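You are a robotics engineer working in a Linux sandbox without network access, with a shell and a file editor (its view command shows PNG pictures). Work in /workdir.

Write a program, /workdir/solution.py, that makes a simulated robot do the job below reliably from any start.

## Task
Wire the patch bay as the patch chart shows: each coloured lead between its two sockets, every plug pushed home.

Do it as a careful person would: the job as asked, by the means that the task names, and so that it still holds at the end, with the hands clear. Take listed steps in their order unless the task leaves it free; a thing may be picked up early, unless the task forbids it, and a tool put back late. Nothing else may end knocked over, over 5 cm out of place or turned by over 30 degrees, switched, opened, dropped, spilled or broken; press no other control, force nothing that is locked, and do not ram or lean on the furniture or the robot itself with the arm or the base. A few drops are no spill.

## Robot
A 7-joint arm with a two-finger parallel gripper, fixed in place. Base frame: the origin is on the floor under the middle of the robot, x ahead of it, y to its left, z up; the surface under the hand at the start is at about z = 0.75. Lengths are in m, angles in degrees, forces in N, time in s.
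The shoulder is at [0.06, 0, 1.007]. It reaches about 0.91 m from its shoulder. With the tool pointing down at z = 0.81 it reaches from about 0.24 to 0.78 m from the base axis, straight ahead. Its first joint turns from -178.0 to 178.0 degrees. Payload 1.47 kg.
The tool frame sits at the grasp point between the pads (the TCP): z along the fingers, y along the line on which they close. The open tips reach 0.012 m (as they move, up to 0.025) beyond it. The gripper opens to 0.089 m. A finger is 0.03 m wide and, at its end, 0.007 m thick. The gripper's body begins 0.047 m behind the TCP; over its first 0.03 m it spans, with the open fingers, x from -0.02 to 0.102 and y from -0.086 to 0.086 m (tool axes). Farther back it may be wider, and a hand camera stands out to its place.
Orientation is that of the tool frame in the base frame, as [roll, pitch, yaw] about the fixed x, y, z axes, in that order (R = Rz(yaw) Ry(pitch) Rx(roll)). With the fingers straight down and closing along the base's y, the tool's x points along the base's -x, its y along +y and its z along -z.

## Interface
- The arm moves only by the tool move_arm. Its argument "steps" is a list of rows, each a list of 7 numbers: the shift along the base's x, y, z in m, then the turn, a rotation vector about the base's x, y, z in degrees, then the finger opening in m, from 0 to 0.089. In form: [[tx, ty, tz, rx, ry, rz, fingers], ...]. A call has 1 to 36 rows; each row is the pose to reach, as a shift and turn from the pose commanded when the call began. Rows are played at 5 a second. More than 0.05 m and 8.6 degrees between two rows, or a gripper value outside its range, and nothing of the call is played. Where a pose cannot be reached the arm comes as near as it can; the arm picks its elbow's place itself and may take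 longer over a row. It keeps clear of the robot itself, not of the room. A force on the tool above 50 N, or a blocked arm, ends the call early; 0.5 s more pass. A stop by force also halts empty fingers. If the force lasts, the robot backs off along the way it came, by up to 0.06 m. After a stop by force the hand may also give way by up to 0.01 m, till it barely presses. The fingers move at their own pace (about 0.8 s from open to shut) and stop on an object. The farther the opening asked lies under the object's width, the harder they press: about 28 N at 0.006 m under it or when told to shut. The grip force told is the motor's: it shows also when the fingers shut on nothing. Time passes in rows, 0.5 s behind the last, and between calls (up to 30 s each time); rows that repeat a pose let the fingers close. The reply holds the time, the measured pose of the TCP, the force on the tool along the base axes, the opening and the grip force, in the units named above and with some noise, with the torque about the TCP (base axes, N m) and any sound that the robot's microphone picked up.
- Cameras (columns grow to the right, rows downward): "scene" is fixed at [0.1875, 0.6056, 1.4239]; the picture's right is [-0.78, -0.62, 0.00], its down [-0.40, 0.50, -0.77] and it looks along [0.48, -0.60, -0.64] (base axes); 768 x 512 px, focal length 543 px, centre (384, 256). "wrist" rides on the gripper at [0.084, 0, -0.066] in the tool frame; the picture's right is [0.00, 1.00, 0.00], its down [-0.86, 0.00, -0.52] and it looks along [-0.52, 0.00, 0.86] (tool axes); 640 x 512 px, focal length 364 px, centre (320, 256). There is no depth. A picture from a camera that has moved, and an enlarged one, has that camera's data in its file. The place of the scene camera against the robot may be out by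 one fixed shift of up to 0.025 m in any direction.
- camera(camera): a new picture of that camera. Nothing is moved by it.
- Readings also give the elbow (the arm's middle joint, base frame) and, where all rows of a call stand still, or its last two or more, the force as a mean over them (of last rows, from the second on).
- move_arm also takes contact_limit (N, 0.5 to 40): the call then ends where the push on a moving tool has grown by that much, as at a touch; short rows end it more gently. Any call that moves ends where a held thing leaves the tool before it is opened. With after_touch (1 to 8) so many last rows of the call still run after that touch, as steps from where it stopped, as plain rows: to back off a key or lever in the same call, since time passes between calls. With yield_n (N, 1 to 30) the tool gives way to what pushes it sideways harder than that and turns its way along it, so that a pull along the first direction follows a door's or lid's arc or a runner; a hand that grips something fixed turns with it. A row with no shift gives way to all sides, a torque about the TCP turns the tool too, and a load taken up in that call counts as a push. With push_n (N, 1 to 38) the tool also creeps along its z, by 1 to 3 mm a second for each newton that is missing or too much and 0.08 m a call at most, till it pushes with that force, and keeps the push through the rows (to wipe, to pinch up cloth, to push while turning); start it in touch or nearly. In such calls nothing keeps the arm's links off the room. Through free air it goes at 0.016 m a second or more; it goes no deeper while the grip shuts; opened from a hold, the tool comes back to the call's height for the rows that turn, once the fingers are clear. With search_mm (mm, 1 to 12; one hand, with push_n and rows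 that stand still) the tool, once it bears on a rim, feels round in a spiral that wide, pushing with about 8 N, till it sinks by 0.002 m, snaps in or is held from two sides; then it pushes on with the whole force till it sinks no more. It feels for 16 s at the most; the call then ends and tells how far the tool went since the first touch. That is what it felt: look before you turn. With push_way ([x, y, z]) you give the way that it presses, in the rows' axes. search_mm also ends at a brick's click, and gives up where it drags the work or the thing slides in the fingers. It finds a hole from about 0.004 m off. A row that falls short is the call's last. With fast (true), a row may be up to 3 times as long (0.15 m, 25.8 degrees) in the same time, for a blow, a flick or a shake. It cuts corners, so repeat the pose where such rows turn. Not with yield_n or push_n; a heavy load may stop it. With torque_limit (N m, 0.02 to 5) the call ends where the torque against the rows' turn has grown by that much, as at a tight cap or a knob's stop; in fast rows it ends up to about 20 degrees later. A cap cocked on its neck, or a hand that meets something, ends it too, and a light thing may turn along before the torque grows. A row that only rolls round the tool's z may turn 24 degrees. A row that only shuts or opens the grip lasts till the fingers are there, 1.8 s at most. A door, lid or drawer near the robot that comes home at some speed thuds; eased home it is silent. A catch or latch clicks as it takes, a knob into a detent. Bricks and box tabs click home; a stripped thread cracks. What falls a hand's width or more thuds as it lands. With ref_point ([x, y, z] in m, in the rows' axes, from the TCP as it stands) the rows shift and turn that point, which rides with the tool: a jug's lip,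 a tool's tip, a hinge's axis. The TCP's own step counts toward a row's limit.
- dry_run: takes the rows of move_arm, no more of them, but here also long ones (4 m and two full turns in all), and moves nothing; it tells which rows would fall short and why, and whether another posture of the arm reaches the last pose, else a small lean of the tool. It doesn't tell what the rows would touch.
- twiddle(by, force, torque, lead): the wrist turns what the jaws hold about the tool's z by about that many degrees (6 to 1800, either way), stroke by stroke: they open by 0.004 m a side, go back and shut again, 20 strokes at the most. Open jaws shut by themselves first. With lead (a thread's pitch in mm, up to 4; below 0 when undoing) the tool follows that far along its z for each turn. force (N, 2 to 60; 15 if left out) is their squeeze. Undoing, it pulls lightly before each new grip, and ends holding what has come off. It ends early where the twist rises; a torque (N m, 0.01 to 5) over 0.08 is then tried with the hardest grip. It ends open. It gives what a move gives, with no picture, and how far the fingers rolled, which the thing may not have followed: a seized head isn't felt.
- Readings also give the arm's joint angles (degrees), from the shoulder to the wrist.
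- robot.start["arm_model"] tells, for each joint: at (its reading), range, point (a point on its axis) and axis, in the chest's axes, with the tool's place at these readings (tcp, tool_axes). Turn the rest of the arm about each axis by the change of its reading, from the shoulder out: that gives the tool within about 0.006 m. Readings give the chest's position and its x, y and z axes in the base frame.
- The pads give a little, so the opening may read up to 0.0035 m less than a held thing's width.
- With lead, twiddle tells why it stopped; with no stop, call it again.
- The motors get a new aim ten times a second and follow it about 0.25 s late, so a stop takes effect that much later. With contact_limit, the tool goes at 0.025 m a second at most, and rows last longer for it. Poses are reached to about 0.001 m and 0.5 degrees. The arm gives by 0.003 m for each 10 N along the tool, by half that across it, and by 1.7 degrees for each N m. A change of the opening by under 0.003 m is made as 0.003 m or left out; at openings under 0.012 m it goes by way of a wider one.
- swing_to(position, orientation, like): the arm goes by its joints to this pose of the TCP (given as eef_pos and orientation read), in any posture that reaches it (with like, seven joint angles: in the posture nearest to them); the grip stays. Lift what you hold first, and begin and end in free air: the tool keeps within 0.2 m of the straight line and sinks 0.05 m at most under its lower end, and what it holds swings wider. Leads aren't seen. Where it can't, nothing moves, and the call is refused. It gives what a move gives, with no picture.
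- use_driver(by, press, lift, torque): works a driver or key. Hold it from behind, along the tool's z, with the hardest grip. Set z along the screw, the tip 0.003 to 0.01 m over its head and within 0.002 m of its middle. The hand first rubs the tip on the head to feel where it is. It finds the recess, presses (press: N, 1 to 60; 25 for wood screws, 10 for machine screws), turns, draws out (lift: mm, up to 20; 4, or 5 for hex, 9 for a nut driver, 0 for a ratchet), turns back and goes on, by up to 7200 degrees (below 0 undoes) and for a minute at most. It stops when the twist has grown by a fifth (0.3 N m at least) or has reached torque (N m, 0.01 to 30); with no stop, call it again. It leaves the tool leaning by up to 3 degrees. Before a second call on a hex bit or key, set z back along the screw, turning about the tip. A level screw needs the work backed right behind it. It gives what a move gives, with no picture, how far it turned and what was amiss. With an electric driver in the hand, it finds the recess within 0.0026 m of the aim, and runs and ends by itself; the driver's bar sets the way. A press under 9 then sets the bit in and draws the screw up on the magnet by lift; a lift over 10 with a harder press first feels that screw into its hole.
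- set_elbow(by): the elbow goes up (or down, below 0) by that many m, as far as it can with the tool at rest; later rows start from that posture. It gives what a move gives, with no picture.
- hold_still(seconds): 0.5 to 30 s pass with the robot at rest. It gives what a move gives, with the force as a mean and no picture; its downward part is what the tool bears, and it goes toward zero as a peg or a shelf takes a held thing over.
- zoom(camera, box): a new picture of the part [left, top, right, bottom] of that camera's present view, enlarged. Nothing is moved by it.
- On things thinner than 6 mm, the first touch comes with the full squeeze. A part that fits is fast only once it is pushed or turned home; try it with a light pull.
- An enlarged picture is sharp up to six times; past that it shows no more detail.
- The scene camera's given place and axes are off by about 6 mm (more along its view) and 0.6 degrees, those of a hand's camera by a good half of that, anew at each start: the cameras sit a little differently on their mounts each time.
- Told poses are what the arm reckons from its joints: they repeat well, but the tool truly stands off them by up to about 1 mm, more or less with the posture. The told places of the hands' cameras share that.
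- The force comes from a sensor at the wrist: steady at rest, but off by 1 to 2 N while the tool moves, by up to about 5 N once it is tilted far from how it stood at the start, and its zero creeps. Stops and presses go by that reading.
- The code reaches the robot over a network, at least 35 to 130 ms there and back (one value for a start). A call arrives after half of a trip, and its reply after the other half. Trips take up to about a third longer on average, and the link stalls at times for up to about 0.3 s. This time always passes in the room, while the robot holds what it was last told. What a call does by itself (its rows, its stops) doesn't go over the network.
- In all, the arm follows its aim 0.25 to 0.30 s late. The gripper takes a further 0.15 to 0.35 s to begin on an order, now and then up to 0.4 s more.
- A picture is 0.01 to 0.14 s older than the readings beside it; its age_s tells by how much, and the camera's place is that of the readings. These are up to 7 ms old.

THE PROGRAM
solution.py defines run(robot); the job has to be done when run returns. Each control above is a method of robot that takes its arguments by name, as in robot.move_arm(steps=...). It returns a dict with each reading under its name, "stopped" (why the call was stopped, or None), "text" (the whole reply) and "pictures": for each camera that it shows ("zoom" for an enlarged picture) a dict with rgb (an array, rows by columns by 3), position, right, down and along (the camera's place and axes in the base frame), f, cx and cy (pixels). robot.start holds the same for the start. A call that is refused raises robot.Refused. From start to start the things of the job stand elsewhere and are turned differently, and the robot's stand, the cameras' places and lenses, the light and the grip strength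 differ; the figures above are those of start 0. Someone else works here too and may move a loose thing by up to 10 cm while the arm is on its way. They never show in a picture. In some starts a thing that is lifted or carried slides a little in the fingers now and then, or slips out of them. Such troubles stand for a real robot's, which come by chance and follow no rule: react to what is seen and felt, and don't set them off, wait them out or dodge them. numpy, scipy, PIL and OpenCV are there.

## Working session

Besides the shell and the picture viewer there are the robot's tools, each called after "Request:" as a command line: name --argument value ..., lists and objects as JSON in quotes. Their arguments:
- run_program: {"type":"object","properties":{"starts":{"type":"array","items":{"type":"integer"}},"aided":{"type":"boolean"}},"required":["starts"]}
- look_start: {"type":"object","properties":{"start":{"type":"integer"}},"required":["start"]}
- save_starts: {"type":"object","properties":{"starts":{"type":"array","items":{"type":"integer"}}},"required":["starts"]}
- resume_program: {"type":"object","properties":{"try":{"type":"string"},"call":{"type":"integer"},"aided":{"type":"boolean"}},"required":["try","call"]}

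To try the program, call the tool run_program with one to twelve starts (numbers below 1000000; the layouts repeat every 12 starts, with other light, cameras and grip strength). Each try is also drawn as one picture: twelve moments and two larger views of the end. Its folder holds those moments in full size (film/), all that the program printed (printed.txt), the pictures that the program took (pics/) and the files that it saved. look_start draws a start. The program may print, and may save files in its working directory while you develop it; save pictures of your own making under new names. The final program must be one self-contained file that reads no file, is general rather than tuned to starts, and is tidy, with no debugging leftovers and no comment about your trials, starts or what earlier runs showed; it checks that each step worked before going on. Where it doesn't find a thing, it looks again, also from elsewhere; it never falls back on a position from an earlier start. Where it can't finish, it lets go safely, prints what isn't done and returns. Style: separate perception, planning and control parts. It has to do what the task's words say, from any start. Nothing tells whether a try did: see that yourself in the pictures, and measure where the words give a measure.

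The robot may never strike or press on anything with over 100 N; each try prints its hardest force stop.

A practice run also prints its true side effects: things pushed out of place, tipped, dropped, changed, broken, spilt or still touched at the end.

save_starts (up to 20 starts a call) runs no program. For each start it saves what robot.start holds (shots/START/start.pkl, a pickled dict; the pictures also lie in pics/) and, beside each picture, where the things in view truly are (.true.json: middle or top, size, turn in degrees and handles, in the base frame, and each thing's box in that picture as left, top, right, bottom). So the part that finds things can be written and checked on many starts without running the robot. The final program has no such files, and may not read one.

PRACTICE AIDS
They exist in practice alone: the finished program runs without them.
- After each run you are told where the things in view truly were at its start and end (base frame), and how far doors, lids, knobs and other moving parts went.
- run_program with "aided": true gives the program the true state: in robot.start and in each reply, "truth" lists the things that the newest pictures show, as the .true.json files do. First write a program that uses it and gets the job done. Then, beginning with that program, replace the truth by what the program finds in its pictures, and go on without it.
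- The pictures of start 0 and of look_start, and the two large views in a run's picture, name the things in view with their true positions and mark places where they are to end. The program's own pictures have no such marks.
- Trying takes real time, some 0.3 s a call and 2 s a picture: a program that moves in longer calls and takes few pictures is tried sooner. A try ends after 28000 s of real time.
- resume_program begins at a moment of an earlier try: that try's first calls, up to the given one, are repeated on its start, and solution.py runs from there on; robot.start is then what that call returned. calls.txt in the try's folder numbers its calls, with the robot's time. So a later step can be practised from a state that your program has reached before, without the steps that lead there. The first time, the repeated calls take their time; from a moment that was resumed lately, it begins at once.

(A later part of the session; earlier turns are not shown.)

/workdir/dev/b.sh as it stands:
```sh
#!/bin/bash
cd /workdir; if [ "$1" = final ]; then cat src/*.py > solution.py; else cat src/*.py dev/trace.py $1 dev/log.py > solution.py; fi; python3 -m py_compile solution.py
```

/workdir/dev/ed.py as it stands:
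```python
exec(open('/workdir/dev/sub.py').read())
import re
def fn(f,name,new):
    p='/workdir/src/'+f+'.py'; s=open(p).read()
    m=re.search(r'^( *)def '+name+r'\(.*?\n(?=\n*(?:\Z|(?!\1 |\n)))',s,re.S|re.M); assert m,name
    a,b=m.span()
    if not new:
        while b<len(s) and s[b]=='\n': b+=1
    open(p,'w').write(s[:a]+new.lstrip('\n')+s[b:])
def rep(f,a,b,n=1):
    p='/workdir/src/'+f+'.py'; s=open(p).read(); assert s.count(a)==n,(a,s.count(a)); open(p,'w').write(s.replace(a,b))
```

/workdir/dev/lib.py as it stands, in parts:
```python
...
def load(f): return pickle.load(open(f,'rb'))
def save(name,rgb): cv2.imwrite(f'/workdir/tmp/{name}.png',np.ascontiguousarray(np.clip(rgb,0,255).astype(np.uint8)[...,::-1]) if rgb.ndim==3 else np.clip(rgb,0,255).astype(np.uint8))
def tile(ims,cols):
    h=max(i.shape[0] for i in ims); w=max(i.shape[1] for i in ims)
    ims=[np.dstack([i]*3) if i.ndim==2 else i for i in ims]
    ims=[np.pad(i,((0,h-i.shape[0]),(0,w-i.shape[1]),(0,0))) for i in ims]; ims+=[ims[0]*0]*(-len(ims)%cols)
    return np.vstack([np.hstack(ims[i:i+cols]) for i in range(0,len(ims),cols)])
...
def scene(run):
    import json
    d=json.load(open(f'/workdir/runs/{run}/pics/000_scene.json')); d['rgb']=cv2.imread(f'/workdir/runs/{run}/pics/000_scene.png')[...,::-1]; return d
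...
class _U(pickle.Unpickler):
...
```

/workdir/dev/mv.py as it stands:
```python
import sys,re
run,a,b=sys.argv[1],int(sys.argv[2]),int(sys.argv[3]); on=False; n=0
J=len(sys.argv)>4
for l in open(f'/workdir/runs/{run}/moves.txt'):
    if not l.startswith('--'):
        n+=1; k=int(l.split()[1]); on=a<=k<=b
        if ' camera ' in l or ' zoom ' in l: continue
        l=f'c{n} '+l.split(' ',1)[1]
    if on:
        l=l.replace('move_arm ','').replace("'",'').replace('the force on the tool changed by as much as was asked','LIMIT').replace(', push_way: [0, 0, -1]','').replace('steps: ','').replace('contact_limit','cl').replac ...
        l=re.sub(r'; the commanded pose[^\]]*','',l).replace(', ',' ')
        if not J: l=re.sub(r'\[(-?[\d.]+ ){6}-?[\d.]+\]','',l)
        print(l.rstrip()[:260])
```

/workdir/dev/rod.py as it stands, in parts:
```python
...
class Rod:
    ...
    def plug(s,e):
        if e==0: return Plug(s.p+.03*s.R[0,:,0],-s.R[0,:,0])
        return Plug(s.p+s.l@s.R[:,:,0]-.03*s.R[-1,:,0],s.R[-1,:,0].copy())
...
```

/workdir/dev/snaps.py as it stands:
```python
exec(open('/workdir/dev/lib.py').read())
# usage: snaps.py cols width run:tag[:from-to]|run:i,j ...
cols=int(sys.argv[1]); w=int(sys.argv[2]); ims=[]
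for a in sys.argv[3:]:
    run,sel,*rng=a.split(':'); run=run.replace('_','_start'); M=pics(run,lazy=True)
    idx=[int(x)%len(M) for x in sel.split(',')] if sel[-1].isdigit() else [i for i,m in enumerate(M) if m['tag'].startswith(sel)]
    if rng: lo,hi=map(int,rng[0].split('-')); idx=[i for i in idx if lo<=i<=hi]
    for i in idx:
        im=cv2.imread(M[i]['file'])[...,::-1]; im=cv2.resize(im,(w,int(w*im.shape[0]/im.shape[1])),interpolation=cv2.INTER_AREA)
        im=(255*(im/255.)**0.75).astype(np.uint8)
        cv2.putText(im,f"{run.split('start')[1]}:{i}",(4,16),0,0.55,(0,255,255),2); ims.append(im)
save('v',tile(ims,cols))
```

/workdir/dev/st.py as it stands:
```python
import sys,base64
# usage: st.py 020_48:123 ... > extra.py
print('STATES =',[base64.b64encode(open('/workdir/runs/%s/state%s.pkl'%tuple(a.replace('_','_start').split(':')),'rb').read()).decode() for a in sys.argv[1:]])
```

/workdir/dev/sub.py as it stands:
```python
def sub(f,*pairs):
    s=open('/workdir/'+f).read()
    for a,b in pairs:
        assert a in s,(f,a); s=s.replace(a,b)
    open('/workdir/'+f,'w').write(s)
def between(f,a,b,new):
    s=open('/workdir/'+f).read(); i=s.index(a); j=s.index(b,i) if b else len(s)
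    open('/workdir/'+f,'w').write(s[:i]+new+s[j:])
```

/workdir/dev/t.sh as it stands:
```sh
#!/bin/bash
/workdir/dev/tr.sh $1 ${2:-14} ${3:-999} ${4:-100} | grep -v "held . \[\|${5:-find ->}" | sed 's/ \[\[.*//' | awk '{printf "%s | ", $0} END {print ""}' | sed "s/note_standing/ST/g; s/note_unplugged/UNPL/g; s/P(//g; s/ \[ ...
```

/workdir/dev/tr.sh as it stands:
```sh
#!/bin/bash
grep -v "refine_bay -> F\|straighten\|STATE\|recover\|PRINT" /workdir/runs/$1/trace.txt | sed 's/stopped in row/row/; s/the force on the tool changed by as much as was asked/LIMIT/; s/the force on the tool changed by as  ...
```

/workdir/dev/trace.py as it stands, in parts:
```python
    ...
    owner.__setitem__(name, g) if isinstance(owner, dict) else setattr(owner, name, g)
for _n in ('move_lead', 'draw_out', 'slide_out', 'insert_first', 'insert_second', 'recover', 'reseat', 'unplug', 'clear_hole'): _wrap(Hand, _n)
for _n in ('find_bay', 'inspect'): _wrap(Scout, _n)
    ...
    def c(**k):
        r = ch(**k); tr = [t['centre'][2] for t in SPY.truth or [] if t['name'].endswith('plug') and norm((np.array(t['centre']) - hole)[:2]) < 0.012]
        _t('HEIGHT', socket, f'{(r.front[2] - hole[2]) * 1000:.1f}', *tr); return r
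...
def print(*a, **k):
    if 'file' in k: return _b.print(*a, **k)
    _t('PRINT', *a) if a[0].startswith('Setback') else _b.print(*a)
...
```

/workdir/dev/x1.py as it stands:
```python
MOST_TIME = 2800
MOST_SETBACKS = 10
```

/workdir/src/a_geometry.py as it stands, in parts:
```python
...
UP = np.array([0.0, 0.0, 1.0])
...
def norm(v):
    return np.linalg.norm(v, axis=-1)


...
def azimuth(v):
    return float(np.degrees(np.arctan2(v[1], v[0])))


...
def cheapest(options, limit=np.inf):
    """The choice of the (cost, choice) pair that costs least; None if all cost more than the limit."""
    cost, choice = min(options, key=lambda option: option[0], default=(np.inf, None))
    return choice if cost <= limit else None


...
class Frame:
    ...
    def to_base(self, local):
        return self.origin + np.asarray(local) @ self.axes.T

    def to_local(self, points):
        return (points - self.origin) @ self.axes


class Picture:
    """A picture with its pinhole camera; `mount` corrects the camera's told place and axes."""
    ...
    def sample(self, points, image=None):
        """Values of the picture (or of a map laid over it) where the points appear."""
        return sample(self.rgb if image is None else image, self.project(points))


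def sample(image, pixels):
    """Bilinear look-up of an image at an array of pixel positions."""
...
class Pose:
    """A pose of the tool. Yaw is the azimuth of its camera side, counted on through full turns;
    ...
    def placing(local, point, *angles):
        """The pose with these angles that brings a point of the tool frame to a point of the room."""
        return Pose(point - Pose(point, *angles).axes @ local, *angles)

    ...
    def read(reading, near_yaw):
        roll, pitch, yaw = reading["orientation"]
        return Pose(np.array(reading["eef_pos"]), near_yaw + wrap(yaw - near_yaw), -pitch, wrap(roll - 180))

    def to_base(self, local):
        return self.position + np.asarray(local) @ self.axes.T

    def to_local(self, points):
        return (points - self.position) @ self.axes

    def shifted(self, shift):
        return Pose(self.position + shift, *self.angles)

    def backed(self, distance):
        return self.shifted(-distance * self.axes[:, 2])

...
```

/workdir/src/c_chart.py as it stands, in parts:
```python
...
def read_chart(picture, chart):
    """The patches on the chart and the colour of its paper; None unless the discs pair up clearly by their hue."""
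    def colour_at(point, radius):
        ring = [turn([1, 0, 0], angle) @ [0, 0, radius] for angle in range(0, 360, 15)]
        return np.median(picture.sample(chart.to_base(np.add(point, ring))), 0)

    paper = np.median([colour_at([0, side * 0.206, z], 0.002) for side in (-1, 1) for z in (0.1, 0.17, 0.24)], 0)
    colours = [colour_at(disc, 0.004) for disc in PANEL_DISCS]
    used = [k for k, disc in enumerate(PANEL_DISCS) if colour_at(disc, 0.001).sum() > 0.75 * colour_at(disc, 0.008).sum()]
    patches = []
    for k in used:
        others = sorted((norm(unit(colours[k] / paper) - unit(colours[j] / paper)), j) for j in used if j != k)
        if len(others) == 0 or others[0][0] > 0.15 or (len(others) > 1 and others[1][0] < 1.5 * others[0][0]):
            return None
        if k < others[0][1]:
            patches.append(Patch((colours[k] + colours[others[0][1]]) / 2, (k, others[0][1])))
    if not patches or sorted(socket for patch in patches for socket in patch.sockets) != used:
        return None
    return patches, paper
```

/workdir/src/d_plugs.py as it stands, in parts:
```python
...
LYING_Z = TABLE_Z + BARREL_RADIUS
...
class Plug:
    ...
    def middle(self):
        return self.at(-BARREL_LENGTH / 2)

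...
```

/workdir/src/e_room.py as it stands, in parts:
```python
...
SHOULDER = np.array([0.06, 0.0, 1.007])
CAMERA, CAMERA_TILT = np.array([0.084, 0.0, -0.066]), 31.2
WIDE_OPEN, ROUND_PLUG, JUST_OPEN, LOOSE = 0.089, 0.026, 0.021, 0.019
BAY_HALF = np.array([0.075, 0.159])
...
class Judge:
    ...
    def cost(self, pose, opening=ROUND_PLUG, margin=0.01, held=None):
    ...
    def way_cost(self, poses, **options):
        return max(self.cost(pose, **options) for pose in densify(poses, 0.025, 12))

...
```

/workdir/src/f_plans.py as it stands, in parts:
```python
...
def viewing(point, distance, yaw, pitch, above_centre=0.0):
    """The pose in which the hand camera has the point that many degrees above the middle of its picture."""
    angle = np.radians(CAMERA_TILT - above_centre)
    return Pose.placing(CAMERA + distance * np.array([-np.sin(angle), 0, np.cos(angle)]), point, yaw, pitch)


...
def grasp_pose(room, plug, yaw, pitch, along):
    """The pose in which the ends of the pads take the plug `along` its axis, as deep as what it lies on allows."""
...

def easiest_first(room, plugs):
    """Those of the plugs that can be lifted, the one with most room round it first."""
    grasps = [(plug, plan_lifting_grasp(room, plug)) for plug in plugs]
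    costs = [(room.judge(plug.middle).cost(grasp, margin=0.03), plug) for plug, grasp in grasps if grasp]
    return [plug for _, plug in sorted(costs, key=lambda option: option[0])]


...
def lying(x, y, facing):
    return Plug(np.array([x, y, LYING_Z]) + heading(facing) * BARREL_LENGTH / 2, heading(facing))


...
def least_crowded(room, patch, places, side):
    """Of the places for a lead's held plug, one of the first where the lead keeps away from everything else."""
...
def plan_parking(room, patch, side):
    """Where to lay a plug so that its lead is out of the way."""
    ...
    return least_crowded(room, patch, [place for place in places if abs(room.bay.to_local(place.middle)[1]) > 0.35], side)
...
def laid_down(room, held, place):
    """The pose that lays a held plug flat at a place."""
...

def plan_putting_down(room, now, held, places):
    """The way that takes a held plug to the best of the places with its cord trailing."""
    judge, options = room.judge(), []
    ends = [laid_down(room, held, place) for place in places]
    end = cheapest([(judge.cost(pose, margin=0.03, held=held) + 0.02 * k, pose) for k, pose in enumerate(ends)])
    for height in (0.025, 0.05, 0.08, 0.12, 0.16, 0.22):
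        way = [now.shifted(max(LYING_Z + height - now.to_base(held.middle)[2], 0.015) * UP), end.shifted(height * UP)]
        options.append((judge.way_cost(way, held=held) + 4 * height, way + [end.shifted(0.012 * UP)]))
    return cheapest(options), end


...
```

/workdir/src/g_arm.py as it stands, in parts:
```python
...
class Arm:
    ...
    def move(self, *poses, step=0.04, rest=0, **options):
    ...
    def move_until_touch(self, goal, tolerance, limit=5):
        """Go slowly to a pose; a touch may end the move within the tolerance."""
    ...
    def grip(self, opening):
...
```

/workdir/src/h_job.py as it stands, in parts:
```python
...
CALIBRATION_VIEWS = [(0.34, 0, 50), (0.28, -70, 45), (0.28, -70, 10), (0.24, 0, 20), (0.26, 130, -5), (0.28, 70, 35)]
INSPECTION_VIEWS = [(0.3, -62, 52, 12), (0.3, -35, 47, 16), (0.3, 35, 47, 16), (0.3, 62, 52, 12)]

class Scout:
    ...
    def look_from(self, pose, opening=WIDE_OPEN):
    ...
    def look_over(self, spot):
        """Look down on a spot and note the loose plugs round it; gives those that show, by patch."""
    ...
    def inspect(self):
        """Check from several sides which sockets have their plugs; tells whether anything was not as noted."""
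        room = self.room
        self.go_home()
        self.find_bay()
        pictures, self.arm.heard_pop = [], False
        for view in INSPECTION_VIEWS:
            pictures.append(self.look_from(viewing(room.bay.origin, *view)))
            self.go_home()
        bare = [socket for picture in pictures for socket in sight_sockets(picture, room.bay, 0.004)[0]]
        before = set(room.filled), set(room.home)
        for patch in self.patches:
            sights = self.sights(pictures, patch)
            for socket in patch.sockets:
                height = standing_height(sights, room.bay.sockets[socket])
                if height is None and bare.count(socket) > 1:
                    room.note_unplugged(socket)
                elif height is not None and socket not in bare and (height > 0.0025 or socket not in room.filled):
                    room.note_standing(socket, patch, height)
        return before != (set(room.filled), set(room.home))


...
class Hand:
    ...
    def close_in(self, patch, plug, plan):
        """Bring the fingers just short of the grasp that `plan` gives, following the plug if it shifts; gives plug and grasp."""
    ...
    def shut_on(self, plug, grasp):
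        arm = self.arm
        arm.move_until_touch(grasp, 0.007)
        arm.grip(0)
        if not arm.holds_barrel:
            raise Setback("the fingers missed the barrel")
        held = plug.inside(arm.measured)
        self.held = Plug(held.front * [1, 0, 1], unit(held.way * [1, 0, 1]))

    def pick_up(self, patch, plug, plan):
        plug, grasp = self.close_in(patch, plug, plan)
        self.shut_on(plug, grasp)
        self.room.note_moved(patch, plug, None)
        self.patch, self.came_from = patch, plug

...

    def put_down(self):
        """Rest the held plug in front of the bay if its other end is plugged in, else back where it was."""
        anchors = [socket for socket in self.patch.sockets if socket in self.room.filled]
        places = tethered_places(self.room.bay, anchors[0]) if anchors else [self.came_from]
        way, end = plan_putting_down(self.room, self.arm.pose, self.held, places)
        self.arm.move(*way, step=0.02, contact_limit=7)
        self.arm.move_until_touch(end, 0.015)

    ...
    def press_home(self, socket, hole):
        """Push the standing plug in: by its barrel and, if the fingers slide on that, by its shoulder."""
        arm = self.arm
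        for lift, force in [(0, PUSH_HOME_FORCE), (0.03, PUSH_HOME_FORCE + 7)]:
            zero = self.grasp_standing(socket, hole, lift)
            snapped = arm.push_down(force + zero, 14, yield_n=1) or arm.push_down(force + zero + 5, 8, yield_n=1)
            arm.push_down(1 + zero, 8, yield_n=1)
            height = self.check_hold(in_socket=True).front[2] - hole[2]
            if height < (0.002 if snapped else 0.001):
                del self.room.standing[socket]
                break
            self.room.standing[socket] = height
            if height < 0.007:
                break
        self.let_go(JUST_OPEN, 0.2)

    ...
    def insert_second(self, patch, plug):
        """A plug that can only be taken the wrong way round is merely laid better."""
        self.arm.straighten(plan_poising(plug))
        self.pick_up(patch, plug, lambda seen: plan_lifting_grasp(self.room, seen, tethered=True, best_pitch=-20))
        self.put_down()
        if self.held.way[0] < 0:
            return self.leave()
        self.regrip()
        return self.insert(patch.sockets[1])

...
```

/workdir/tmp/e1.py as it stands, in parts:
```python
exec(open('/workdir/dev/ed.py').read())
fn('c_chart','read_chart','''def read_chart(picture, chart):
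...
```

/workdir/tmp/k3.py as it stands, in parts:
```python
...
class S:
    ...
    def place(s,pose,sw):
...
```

View /workdir/tmp/v.png

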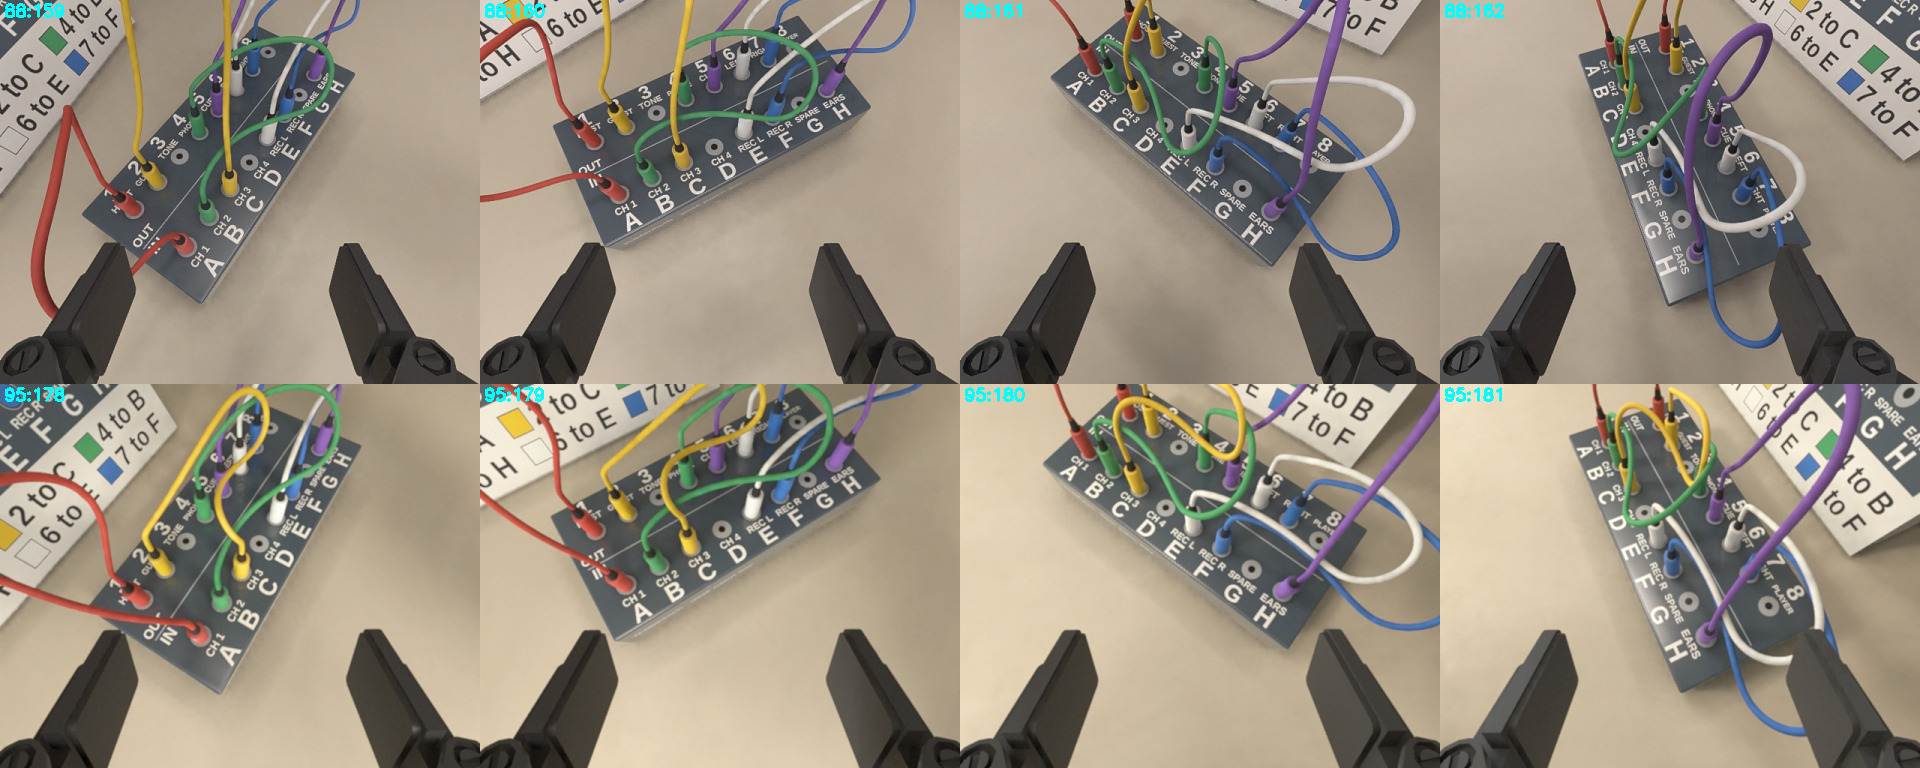

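```bash
cd /workdir && cat > tmp/v1.py <<'E'
exec(open('/workdir/dev/lib.py').read())
bays=[]
for s in range(84,96):
    fs=sorted(glob.glob(f'runs/031_start{s}/state*.pkl'),key=lambda f:int(f.split('state')[1][:-4])); room=_U(open(fs[-1],'rb')).load()[0]; bays.append(room)
print(np.array([[*r.bay.origin[:2],r.bay.yaw] for r in bays]).T.round(2))
def wr(pose):
    offset = pose.to_local(SHOULDER) + [0, 0, 0.247]
    return np.hypot(np.hypot(*offset[:2]) - 0.076, offset[2])
for v in [(0.3,35,47,16),(0.3,62,52,12),(0.3,38,56,14),(0.32,60,58,12),(0.36,40,52,20),(0.36,60,56,20),(0.38,45,56,20),(0.38,65,56,20)]:
    w=[];c=[]
    for r in bays:
        for sg in (-1,1):
            for rel in (0,1):
                p=viewing(r.bay.origin,v[0],sg*v[1]+rel*azimuth(r.bay.origin-SHOULDER),*v[2:]); w.append(wr(p)); c.append(r.bay.to_local(p.position))
    w=np.reshape(w,(-1,2)); print(v,w.min(0).round(2),w.max(0).round(2),np.abs(c[::2]).mean(0).round(3))
E
python3 tmp/v1.py; grep -n "class Sight" -A62 src/d_plugs.py
```

```text
[[ 0.62  0.57  0.56  0.61  0.58  0.55  0.64  0.55  0.54  0.6   0.58  0.66]
 [-0.05 -0.04  0.05 -0.06 -0.05 -0.04 -0.06  0.05 -0.05 -0.17  0.04  0.01]
 [-6.73  2.3  11.86 -0.62 -5.93  3.3   0.08 -1.62  2.41  4.03  3.76 -2.83]]
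(0.3, 35, 47, 16) [0.19 0.23] [0.39 0.31] [0.136 0.096 0.148]
(0.3, 62, 52, 12) [0.34 0.39] [0.55 0.47] [0.076 0.143 0.145]
(0.3, 38, 56, 14) [0.18 0.23] [0.4  0.31] [0.142 0.111 0.127]
(0.32, 60, 58, 12) [0.31 0.38] [0.56 0.46] [0.094 0.163 0.143]
(0.36, 40, 52, 20) [0.19 0.27] [0.44 0.33] [0.179 0.15  0.166]
(0.36, 60, 56, 20) [0.32 0.41] [0.58 0.47] [0.123 0.212 0.149]
(0.38, 45, 56, 20) [0.21 0.31] [0.48 0.36] [0.183 0.183 0.163]
(0.38, 65, 56, 20) [0.36 0.46] [0.63 0.52] [0.11  0.235 0.163]
75:class Sight:
76-    """One picture, prepared for finding the plugs of one colour.
77-
78-    Probes are laid out round a plug in millimetres as (along its axis, across it, bulge of a rim, along its image)."""
79-
80-    OUTLINE = np.array([[s, 7 * side, 0, 0, 0, side, 0, 0] for s in (-3, -9, -16, -23, -29) for side in (-1, 1)]
81-                       + [[0, 5.2 * side, 4.7, 0, 0, 0, 0, 1] for side in (-1, 1)] * 2
82-                       + [[-33.5, 4.8 * side, -3.5, 0, 0, 0, 0, -1] for side in (-1, 1)] * 2).reshape(-1, 2, 4)
83-    CORE = np.array([[s, w, 0, 0] for s in (-7, -14, -21, -27) for w in (-2.5, 2.5)])
84-    SLEEVE = np.array([[s, w, -2, 0] for s in (-39, -43) for w in (-1.8, 1.8)])
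85-    RINGS = np.array([[s, w, 0, 0] for s in (15.8, 18.3, 20.8, 23.3, 25.8) for w in (-1.8, 0, 1.8)])
86-
87-    def __init__(self, picture, rgb, paper):
88-        self.picture = picture
89-        self.tint = tint_map(picture, rgb, paper)
90-        self.light = np.log(picture.rgb.max(2).astype(np.float32) + 8)
91-
92-    def pixels(self, fronts, ways, probes):
93-        """Where the probes appear for each of many poses."""
94-        view = unit(fronts - self.picture.origin)
95-        across = unit(np.cross(ways, view))
96-        along = np.cross(view, across)
97-        slant = np.abs((ways * view).sum(-1, keepdims=True))
98-        return self.picture.project(fronts[:, None] + probes @ np.stack([ways, across, slant * along, along], 1) / 1000)
99-
100-    def match(self, fronts, ways, margins=(0.7, 1.5, 2.6)):
101-        """How well plugs in these poses explain the picture, from about 0 to 1."""
102-        def probe(image, probes):
103-            return sample(image, self.pixels(fronts, ways, probes))
104-
105-        edge, outward = self.OUTLINE[:, 0], self.OUTLINE[:, 1]
106-        inner, outer = (probe(self.tint, np.vstack([edge + side * m * outward for m in margins])) for side in (-1, 1))
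107-        core = probe(self.tint, self.CORE).mean(1)
108-        sleeve = ramp(probe(self.light, self.CORE).mean(1, keepdims=True) - probe(self.light, self.SLEEVE), 0.2, 0.9).mean(1)
109-        shaft = probe(self.light, self.RINGS).reshape(-1, 5, 3).mean(2)
110-        rings = ramp(np.minimum(shaft[:, :3:2], shaft[:, 2::2]) - shaft[:, 1::2], 0, 0.3).mean(1)
111-        in_view = self.picture.contains(self.picture.project(fronts - 0.017 * ways), 5)
112-        side_on = ramp(np.abs((unit(fronts - self.picture.origin) * ways).sum(1)), 1.2, 0.75)
113-        return (inner - outer).mean(1) * (0.5 + 0.5 * core) * (0.6 + 0.4 * sleeve + 0.15 * rings) * in_view * side_on
114-
115-    def seeds(self):
116-        """Pixels in the middle of coloured areas about as wide as a barrel."""
117-        depth = cv2.distanceTransform(np.uint8(cv2.blur(self.tint, (3, 3)) > 0.5), cv2.DIST_L2, 5)
118-        rows, columns = np.nonzero((depth >= 2.5) & (depth > ndimage.maximum_filter(depth, 7) - 0.3))
119-        pixels, widths = np.c_[columns, rows], depth[rows, columns]
120-        places = self.picture.on_level(pixels, LYING_Z)
121-        sizes = widths * self.picture.depth(places) / self.picture.f / BARREL_RADIUS
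122-        chosen = []
123-        for k in sorted(np.flatnonzero((sizes > 0.6) & (sizes < 2.5) & (places[:, 0] > 0.15)), key=lambda k: -widths[k]):
124-            if not chosen or norm(pixels[chosen] - pixels[k]).min() > 2 * widths[k]:
125-                chosen.append(k)
126-        return pixels[chosen]
127-
128-    def first_guess(self, pixel):
129-        """The best of a coarse set of poses whose barrel covers the pixel."""
130-        levels = [self.picture.on_level(pixel, LYING_Z + height) for height in (0, 0.055)]
131-        ways = [turn(UP, yaw) @ turn([0, 1, 0], droop)[:, 0] for droop in (0, 35, 65) for yaw in range(0, 360, 15)]
132-        ways = np.repeat(ways, 5, 0)
133-        fronts = np.vstack([level + ways * np.resize(np.linspace(0.007, 0.027, 5), (len(ways), 1)) for level in levels])
134-        ways = np.vstack([ways] * len(levels))
135-        scores = self.match(fronts, ways, margins=(2.6,)) + plausibility(fronts, ways)
136-        return Plug(fronts[scores.argmax()], ways[scores.argmax()], scores.max(keepdims=True))
137-
```

```bash
cd /workdir && cat > tmp/e2.py <<'E'
exec(open('/workdir/dev/ed.py').read())
rep('c_chart','> 0.75 * colour_at','> 0.65 * colour_at')
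rep('h_job','INSPECTION_VIEWS = [(0.3, -62, 52, 12), (0.3, -35, 47, 16), (0.3, 35, 47, 16), (0.3, 62, 52, 12)]','INSPECTION_VIEWS = [(0.38, -60, 58), (0.36, -38, 55), (0.36, 38, 55), (0.38, 60, 58)]')
rep('h_job','''        for view in INSPECTION_VIEWS:
            pictures.append(self.look_from(viewing(room.bay.origin, *view)))
''','''        for distance, yaw, pitch in INSPECTION_VIEWS:
            pictures.append(self.look_from(viewing(room.bay.origin, distance, azimuth(room.bay.origin - SHOULDER) + yaw, pitch, 17)))
''')
rep('h_job','(0.002 if snapped else 0.001)','(0.0026 if snapped else 0.0015)')
fn('f_plans','plan_putting_down','''def plan_putting_down(room, now, held, places, overturn):
    """The way that takes a held plug to the best of the places with its cord trailing.

    A plug that has far to turn goes `overturn` degrees beyond its place first, because its cord springs back."""
    judge, options = room.judge(), []
    ends = [laid_down(room, held, place) for place in places]
    end = cheapest([(judge.cost(pose, margin=0.03, held=held) + 0.02 * k, pose) for k, pose in enumerate(ends)])
    spin = end.yaw - now.yaw
    beyond = Pose.placing(held.tail, end.to_base(held.tail), end.yaw + overturn * np.sign(spin) * (abs(spin) > 65), end.pitch)
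    for height in (0.025, 0.05, 0.08, 0.12, 0.16, 0.22):
        lift = max(LYING_Z + height - now.to_base(held.middle)[2], 0.015)
        way = [now.shifted(lift * UP), beyond.shifted(height * UP), end.shifted(height * UP)]
        options.append((judge.way_cost(way, held=held) + 4 * height, way + [end.shifted(0.012 * UP)]))
    return cheapest(options), end
''')
rep('h_job','def put_down(self):','def put_down(self, overturn=0):')
rep('h_job','self.held, places)','self.held, places, overturn)')
rep('h_job','''best_pitch=-20))
        self.put_down()''','''best_pitch=-20))
        self.put_down(overturn=60)''')
rep('h_job','''        arm = self.arm
        arm.move_until_touch(grasp, 0.007)
        arm.grip(0)
''','''        """Take the plug. If a finger comes down on a neighbour instead, spreading the fingers rolls that aside."""
        arm = self.arm
        try:
            arm.move_until_touch(grasp, 0.007)
        except Setback:
            arm.grip(2 * ROUND_PLUG)
            raise
        arm.grip(0)
''')
E
python3 tmp/e2.py; (python3 dev/st.py 031_93:205; echo "MOST_TIME=900; MOST_SETBACKS=3") > dev/x2.py; dev/b.sh dev/x2.py; grep -E "^ *(205|150)\b" runs/031_start93/calls.txt runs/031_start94/calls.txt | cut -c1-120
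```

```text
runs/031_start93/calls.txt:150 410.4 s move_arm
runs/031_start93/calls.txt:205 551.6 s move_arm
runs/031_start94/calls.txt:150 418.4 s move_arm
runs/031_start94/calls.txt:205 555.2 s camera
```

```bash
cd /workdir && (python3 dev/st.py 031_93:205 031_94:150; echo "MOST_TIME=700; MOST_SETBACKS=4") > dev/x2.py; dev/b.sh dev/x2.py
```

```text
(no output)
```

Request:
resume_program --try "031_start93" --call 205

```text
start 93: the program ran to its end; ended at 757 s after 82 calls; force stops 0; side effects: none; picture: runs/033_start93/film.png
truly, at the start (base frame, m): green patch lead middle [0.7, 0.326, 0.753]; green plug middle [0.58, 0.303, 0.757], turned -68.0 degrees; green plug middle [0.598, 0.26, 0.757], turned -68.0 degrees; white patch lead middle [0.648, 0.157, 0.753]; white plug middle [0.536, 0.207, 0.757], turned -103.0 degrees; white plug middle [0.526, 0.162, 0.757], turned -103.0 degrees; red patch lead middle [0.541, -0.031, 0.753]; red plug middle [0.452, 0.052, 0.757], turned -122.0 degrees; red plug middle [0.427, 0.014, 0.757], turned -122.0 degrees; blue patch lead middle [0.523, -0.304, 0.754]; blue plug middle [0.452, -0.245, 0.757], turned -67.0 degrees; blue plug middle [0.47, -0.287, 0.757], turned -67.0 degrees; yellow patch lead middle [0.553, -0.436, 0.753]; yellow plug middle [0.441, -0.387, 0.757], turned -103.0 degrees; yellow plug middle [0.431, -0.432, 0.757], turned -103.0 degrees; purple patch lead middle [0.604, -0.516, 0.753]
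truly, at the end (base frame, m): white patch lead middle [0.419, -0.278, 0.754]; white plug middle [0.442, -0.161, 0.757], turned -172.0 degrees; white plug middle [0.362, -0.159, 0.757], turned -162.0 degrees; red plug middle [0.343, 0.385, 0.757], turned -134.0 degrees; blue patch lead middle [0.597, -0.278, 0.852]; blue plug middle [0.573, -0.225, 0.813], turned 62.0 degrees; blue plug middle [0.642, -0.256, 0.813], turned -173.0 degrees; yellow patch lead middle [0.546, 0.521, 0.7]; yellow plug middle [0.414, 0.448, 0.757], turned -50.0 degrees; purple patch lead middle [0.604, -0.516, 0.753]; purple plug middle [0.483, -0.507, 0.757], turned -83.0 degrees; purple plug middle [0.488, -0.553, 0.757], turned -83.0 degrees; patch bay middle [0.602, -0.169, 0.777], turned -86.0 degrees
cut short
2 home 0 setbacks
```

Request:
resume_program --try "031_start94" --call 150

```text
start 94: the program ran to its end; ended at 694 s after 122 calls; force stops 0; side effects: none; picture: runs/034_start94/film.png
truly, at the start (base frame, m): green patch lead middle [0.55, 0.406, 0.753]; green plug middle [0.461, 0.49, 0.757], turned -123.0 degrees; green plug middle [0.436, 0.451, 0.757], turned -123.0 degrees; white patch lead middle [0.639, 0.323, 0.754]; white plug middle [0.543, 0.395, 0.757], turned -121.0 degrees; white plug middle [0.52, 0.355, 0.757], turned -121.0 degrees; red patch lead middle [0.735, 0.25, 0.753]; red plug middle [0.617, 0.283, 0.757], turned -95.0 degrees; red plug middle [0.613, 0.237, 0.757], turned -95.0 degrees; blue patch lead middle [0.67, -0.164, 0.753]; blue plug middle [0.549, -0.151, 0.757], turned -85.0 degrees; blue plug middle [0.553, -0.197, 0.757], turned -85.0 degrees; yellow patch lead middle [0.568, -0.262, 0.753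]; yellow plug middle [0.453, -0.221, 0.757], turned -99.0 degrees; yellow plug middle [0.446, -0.266, 0.757], turned -99.0 degrees; purple patch lead middle [0.786, -0.299, 0.753]
truly, at the end (base frame, m): green patch lead middle [0.395, 0.061, 0.756]; green plug middle [0.299, 0.125, 0.757], turned 46.0 degrees; green plug middle [0.304, 0.14, 0.757], turned 62.0 degrees; white patch lead middle [0.522, -0.056, 0.841]; white plug middle [0.611, -0.008, 0.813], turned 174.0 degrees; white plug middle [0.396, 0.015, 0.758], turned -123.0 degrees; red patch lead middle [0.735, 0.25, 0.753]; red plug middle [0.617, 0.283, 0.757], turned -95.0 degrees; red plug middle [0.613, 0.237, 0.757], turned -95.0 degrees; blue patch lead middle [0.571, -0.086, 0.887]; blue plug middle [0.613, -0.044, 0.813], turned -175.0 degrees; blue plug middle [0.545, -0.012, 0.813], turned -102.0 degrees; yellow patch lead middle [0.568, -0.262, 0.753]; yellow plug middle [0.453, -0.221, 0.757], turned -99.0 degrees; yellow plug middle [0.446, -0.266, 0.757], turned -99.0 degrees; purple patch lead middle [0.786, -0.299, 0.753]
cut short
3 home 4 setbacks
```

```bash
cd /workdir && dev/t.sh 034_start94 0 99 120 | cut -c1-900; python3 dev/mv.py 034_start94 3 5 | cut -c1-200 | head -20; python3 dev/snaps.py 3 600 034_94:0,3,4,7,10,11; python3 -c "
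import json,glob
f=sorted(glob.glob('shots/9/pics/*.true.json'));print(f)
d=json.load(open(f[0]));print([t['name'] for t in (d if isinstance(d,list) else d['things'])])"
```

```text
#1 move_lead green [0.298 0.133 0.756] az133 dr-0 | #4 SETBACK row 10: LIMIT [move_lead, move_lead, pick_up, shut_on, move_until_touch, move] | #6 find_bay | #9 move_lead green [0.296 0.146 0.756] az147 dr0 | #12 SETBACK row 12: LIMIT [move_lead, move_lead, pick_up, shut_on, move_until_touch, move] | #13 find_bay | #15 insert_first white [0.406 0.089 0.759] az102 dr12 | #21 ST 5 white 0.011 | #22 HEIGHT 5 0.0 | #25 move_lead green [0.295 0.130 0.756] az136 dr-0 | #28 SETBACK row 10: LIMIT [move_lead, move_lead, pick_up, shut_on, move_until_touch, move] | #29 find_bay | #32 move_lead green [0.298 0.143 0.756] az152 dr-0 | #35 SETBACK row 12: LIMIT [move_lead, move_lead, pick_up, shut_on, move_until_touch, move] | #37 END 3 home 4 setbacks 693.5 | 
c12 3 {5} [0.288 0.1388 0.8051] [-179.9 -39.9 -46.4] [1.2 0.2 -0.6] 0.0256  [mf: [1.65 0.5 -1.31]]
c14 4 {15 cl: 5} [0.2964 0.1319 0.7925] [-179.9 -39.9 -46.4] [0.6 0.2 0.9] 0.0256  ["stopped in row 10: LIMIT]
c15 4 {3} [0.2959 0.1311 0.7926] [-179.9 -39.9 -46.4] [1.2 0.3 -0.8] 0.0516  [mf: [1.12 0.34 -0.45]]
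-- SETBACK stopped in row 10: LIMIT [move_lead move_lead pick_up shut_on move_until_touch move]
['shots/9/pics/000_scene.true.json', 'shots/9/pics/000_wrist.true.json']
['green patch lead', 'green plug', 'green plug', 'white patch lead', 'white plug', 'white plug', 'red patch lead', 'red plug', 'red plug', 'blue patch lead', 'blue plug', 'blue plug', 'yellow patch lead', 'yellow plug', 'yellow plug', 'purple patch lead']
```

View /workdir/tmp/v.png

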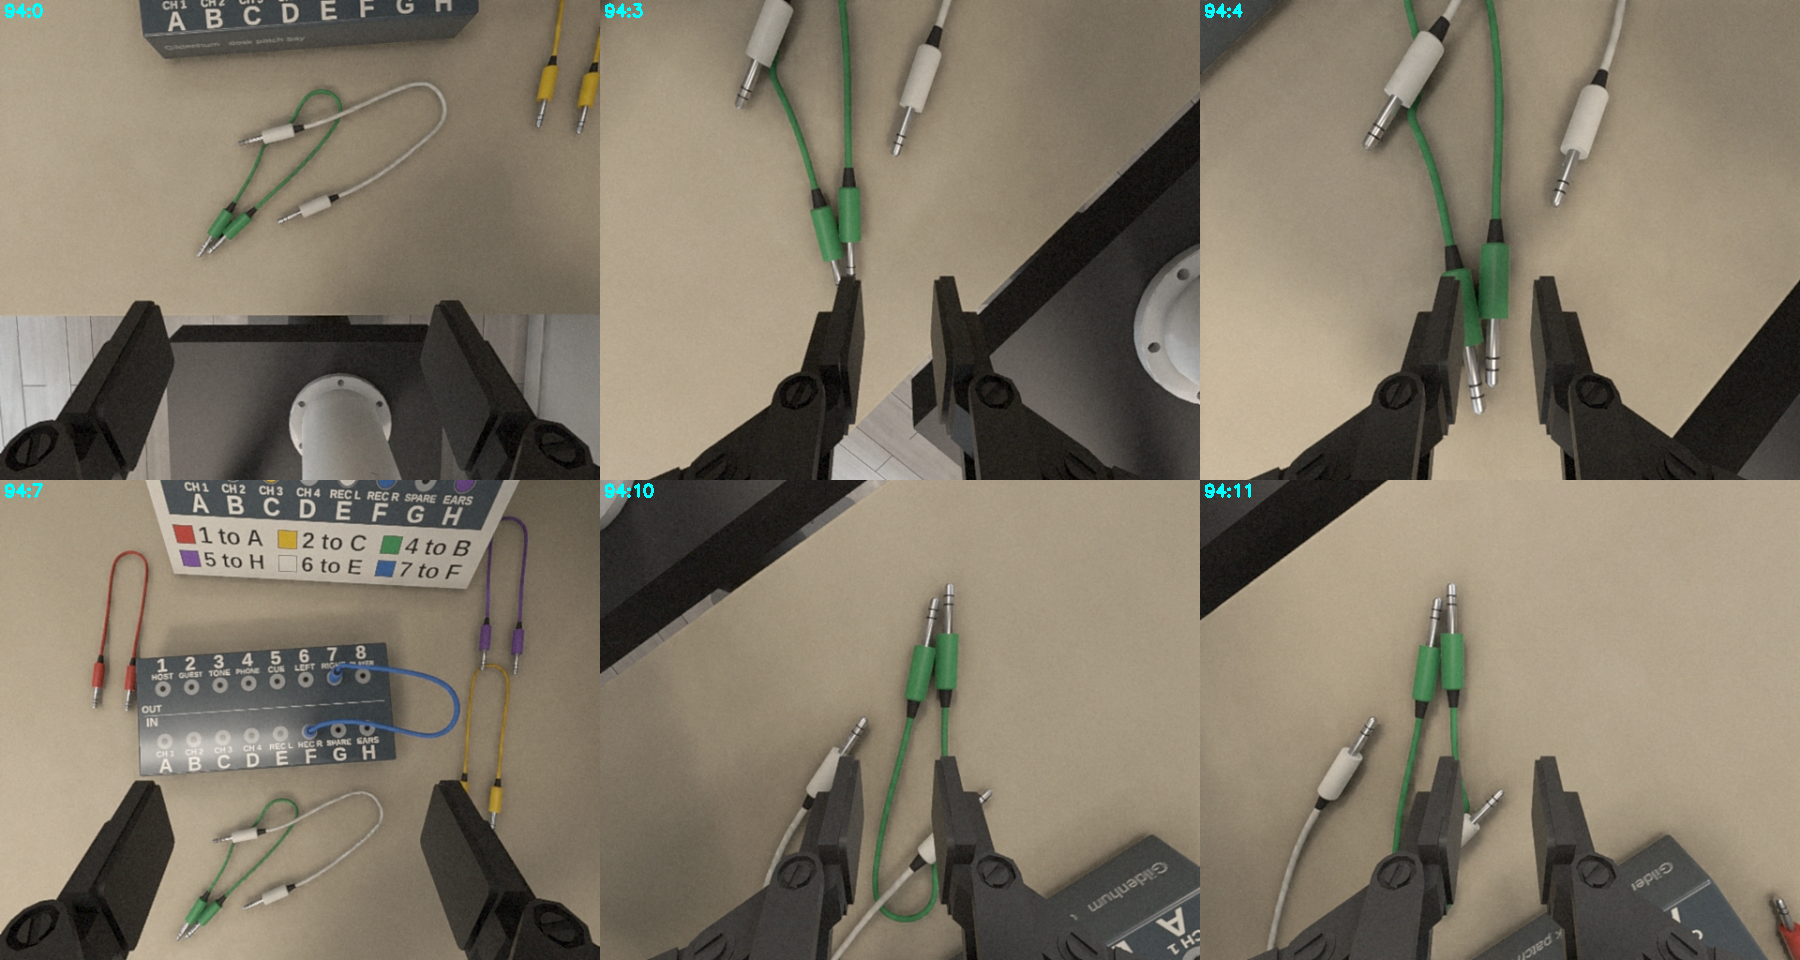

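```bash
cd /workdir && cat > tmp/e3.py <<'E'
exec(open('/workdir/dev/ed.py').read())
rep('h_job','''        """Take the plug. If a finger comes down on a neighbour instead, spreading the fingers rolls that aside."""
        arm = self.arm
        try:
            arm.move_until_touch(grasp, 0.007)
        except Setback:
            arm.grip(2 * ROUND_PLUG)
            raise
        arm.grip(0)
''','''        arm = self.arm
        arm.move_until_touch(grasp, 0.007)
        arm.grip(0)
''')
rep('h_job','''    def pick_up(self, patch, plug, plan):
        plug, grasp = self.close_in(patch, plug, plan)
''','''    def make_room(self, plug):
        """Sweep a plug's neighbours aside by spreading the fingers round its cord."""
        arm = self.arm
        behind = grasp_pose(self.room, plug, arm.pose.yaw, arm.pose.pitch, -0.052)
        arm.grip(ROUND_CORD)
        arm.move(behind.backed(0.035), step=0.01, contact_limit=5)
        arm.move_until_touch(behind, 0.01)
        arm.grip(0.075)
        arm.move(behind.backed(0.06), step=0.01, contact_limit=7)

    def pick_up(self, patch, plug, plan):
        plug, grasp = self.close_in(patch, plug, plan)
        if hemmed_in(self.room, plug):
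            self.make_room(plug)
            self.scout.look_over(plug.middle)
            plug, grasp = self.close_in(patch, min(self.room.loose[patch], key=lambda seen: norm(seen.middle - plug.middle)), plan)
''')
rep('e_room','WIDE_OPEN, ROUND_PLUG, JUST_OPEN, LOOSE = 0.089, 0.026, 0.021, 0.019','WIDE_OPEN, ROUND_PLUG, JUST_OPEN, LOOSE, ROUND_CORD = 0.089, 0.026, 0.021, 0.019, 0.009')
rep('f_plans','''def easiest_first(''','''def hemmed_in(room, plug):
    """Whether another plug lies too close beside this one for a finger to get between them."""
    return any(0.008 < norm(other.middle - plug.middle) < 0.023 for plugs in room.loose.values() for other in plugs)


def easiest_first(''')
E
python3 tmp/e3.py; (python3 dev/st.py 031_94:150; echo "MOST_TIME=560; MOST_SETBACKS=2") > dev/x2.py; dev/b.sh dev/x2.py
cat > tmp/tb.py <<'E'
exec(open('/workdir/dev/lib.py').read())
ims=[]
for s in range(84,96):
    P=Picture(scene(f'031_start{s}'))
    X,Y=np.meshgrid(np.arange(1.1,0.1,-0.004),np.arange(0.9,-0.9,-0.004),indexing='ij')
    im=np.ascontiguousarray(P.sample(np.dstack([X,Y,X*0+0.75]))).astype(np.uint8)
    for y in (-0.6,-0.5,0,0.5,0.6): cv2.line(im,(int((0.9-y)/0.004),0),(int((0.9-y)/0.004),250),(0,255,255) if abs(y)==0.5 else (255,0,0),1)
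    cv2.line(im,(0,int((1.1-0.26)/0.004)),(450,int((1.1-0.26)/0.004)),(0,255,0),1)
    cv2.putText(im,str(s%12),(4,16),0,0.6,(0,0,255),2); ims.append(im)
save('v',tile(ims,3))
E
python3 tmp/tb.py
```

```text
(no output)
```

Request:
resume_program --try "031_start94" --call 150

```text
start 94: the program ran to its end; ended at 593 s after 72 calls; force stops 0; side effects: none; picture: runs/035_start94/film.png
truly, at the start (base frame, m): green patch lead middle [0.55, 0.406, 0.753]; green plug middle [0.461, 0.49, 0.757], turned -123.0 degrees; green plug middle [0.436, 0.451, 0.757], turned -123.0 degrees; white patch lead middle [0.639, 0.323, 0.754]; white plug middle [0.543, 0.395, 0.757], turned -121.0 degrees; white plug middle [0.52, 0.355, 0.757], turned -121.0 degrees; red patch lead middle [0.735, 0.25, 0.753]; red plug middle [0.617, 0.283, 0.757], turned -95.0 degrees; red plug middle [0.613, 0.237, 0.757], turned -95.0 degrees; blue patch lead middle [0.67, -0.164, 0.753]; blue plug middle [0.549, -0.151, 0.757], turned -85.0 degrees; blue plug middle [0.553, -0.197, 0.757], turned -85.0 degrees; yellow patch lead middle [0.568, -0.262, 0.753]; yellow plug middle [0.453, -0.221, 0.757], turned -99.0 degrees; yellow plug middle [0.446, -0.266, 0.757], turned -99.0 degrees; purple patch lead middle [0.786, -0.299, 0.753]
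truly, at the end (base frame, m): green patch lead middle [0.476, 0.371, 0.756]; green plug middle [0.34, 0.379, 0.757], turned 77.0 degrees; white patch lead middle [0.525, -0.059, 0.843]; white plug middle [0.611, -0.008, 0.813], turned -171.0 degrees; white plug middle [0.399, 0.007, 0.758], turned -122.0 degrees; red patch lead middle [0.735, 0.25, 0.753]; red plug middle [0.617, 0.283, 0.757], turned -95.0 degrees; red plug middle [0.613, 0.237, 0.757], turned -95.0 degrees; blue patch lead middle [0.572, -0.086, 0.888]; blue plug middle [0.613, -0.044, 0.813], turned -175.0 degrees; blue plug middle [0.545, -0.012, 0.813], turned -102.0 degrees; yellow patch lead middle [0.568, -0.262, 0.753]; yellow plug middle [0.453, -0.221, 0.757], turned -99.0 degrees; yellow plug middle [0.446, -0.266, 0.757], turned -99.0 degrees; purple patch lead middle [0.786, -0.299, 0.753]; purple plug middle [0.67, -0.261, 0.757], turned -97.0 degrees
cut short
3 home 0 setbacks
```

View /workdir/tmp/v.png

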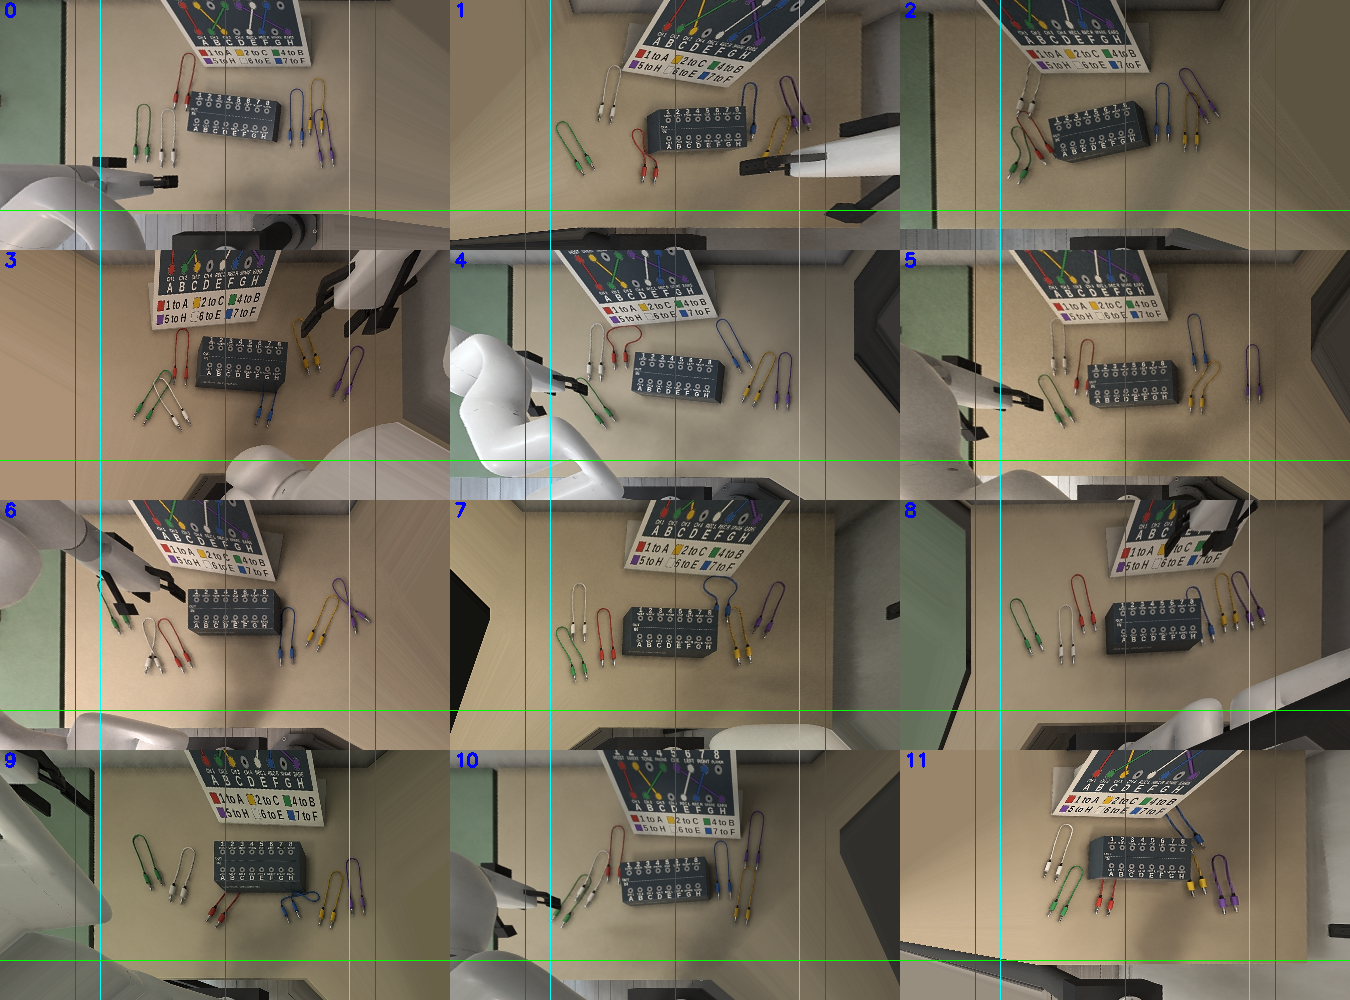

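```bash
cd /workdir && cat > tmp/e4.py <<'E'
exec(open('/workdir/dev/ed.py').read())
fn('f_plans','plan_parking','''def plan_parking(room, patch, side):
    """Where to lay a plug so that its lead is out of the way, to one side of the bay."""
    places = [lying(x, room.bay.origin[1] + across, facing * np.sign(across))
              for across in (-0.37, 0.37, -0.44, 0.44, -0.51, 0.51) for x in (0.35, 0.42) for facing in (180, 135)]
    places = [place for place in places if abs(room.bay.to_local(place.middle)[1]) > 0.35 and abs(place.middle[1]) < 0.53]
    return least_crowded(room, patch, places, side)
''')
E
python3 tmp/e4.py; sed -i "s/'unplug', 'clear_hole')/'unplug', 'clear_hole', 'make_room')/" dev/trace.py; cat dev/t.sh dev/sb.sh; echo "MOST_TIME=3600; MOST_SETBACKS=12" > dev/x1.py; dev/b.sh dev/x1.py; rm -rf old/src7; cp -r src old/src7
```

```text
#!/bin/bash
/workdir/dev/tr.sh $1 ${2:-14} ${3:-999} ${4:-100} | grep -v "held . \[\|${5:-find ->}" | sed 's/ \[\[.*//' | awk '{printf "%s | ", $0} END {print ""}' | sed "s/note_standing/ST/g; s/note_unplugged/UNPL/g; s/P(//g; s/ \[[01]\.[0-9]*\])//g; s/standing_height ->/sh/g; s/'//g; s/ \]/]/g"
#!/bin/bash
for d in /workdir/runs/$1_start*; do echo "== $(basename $d) $(grep END $d/trace.txt)"; grep SETBACK $d/trace.txt | sed "s/SETBACK //; s/stopped in row/row/; s/the force on the tool changed by as much as was asked/LIMIT/; s/'//g; s/, move\]/]/; s/move_lead, move_lead/move_lead/" | awk '{k=$0; sub(/^#[0-9]+ /,"",k); if (k==p) {n++} else { if (p!="") print f, (n>1?"x" n:""); f=$0; n=1; p=k}} END {if (p!="") print f, (n>1?"x" n:"")}' | cut -c1-${2:-200}; done
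```

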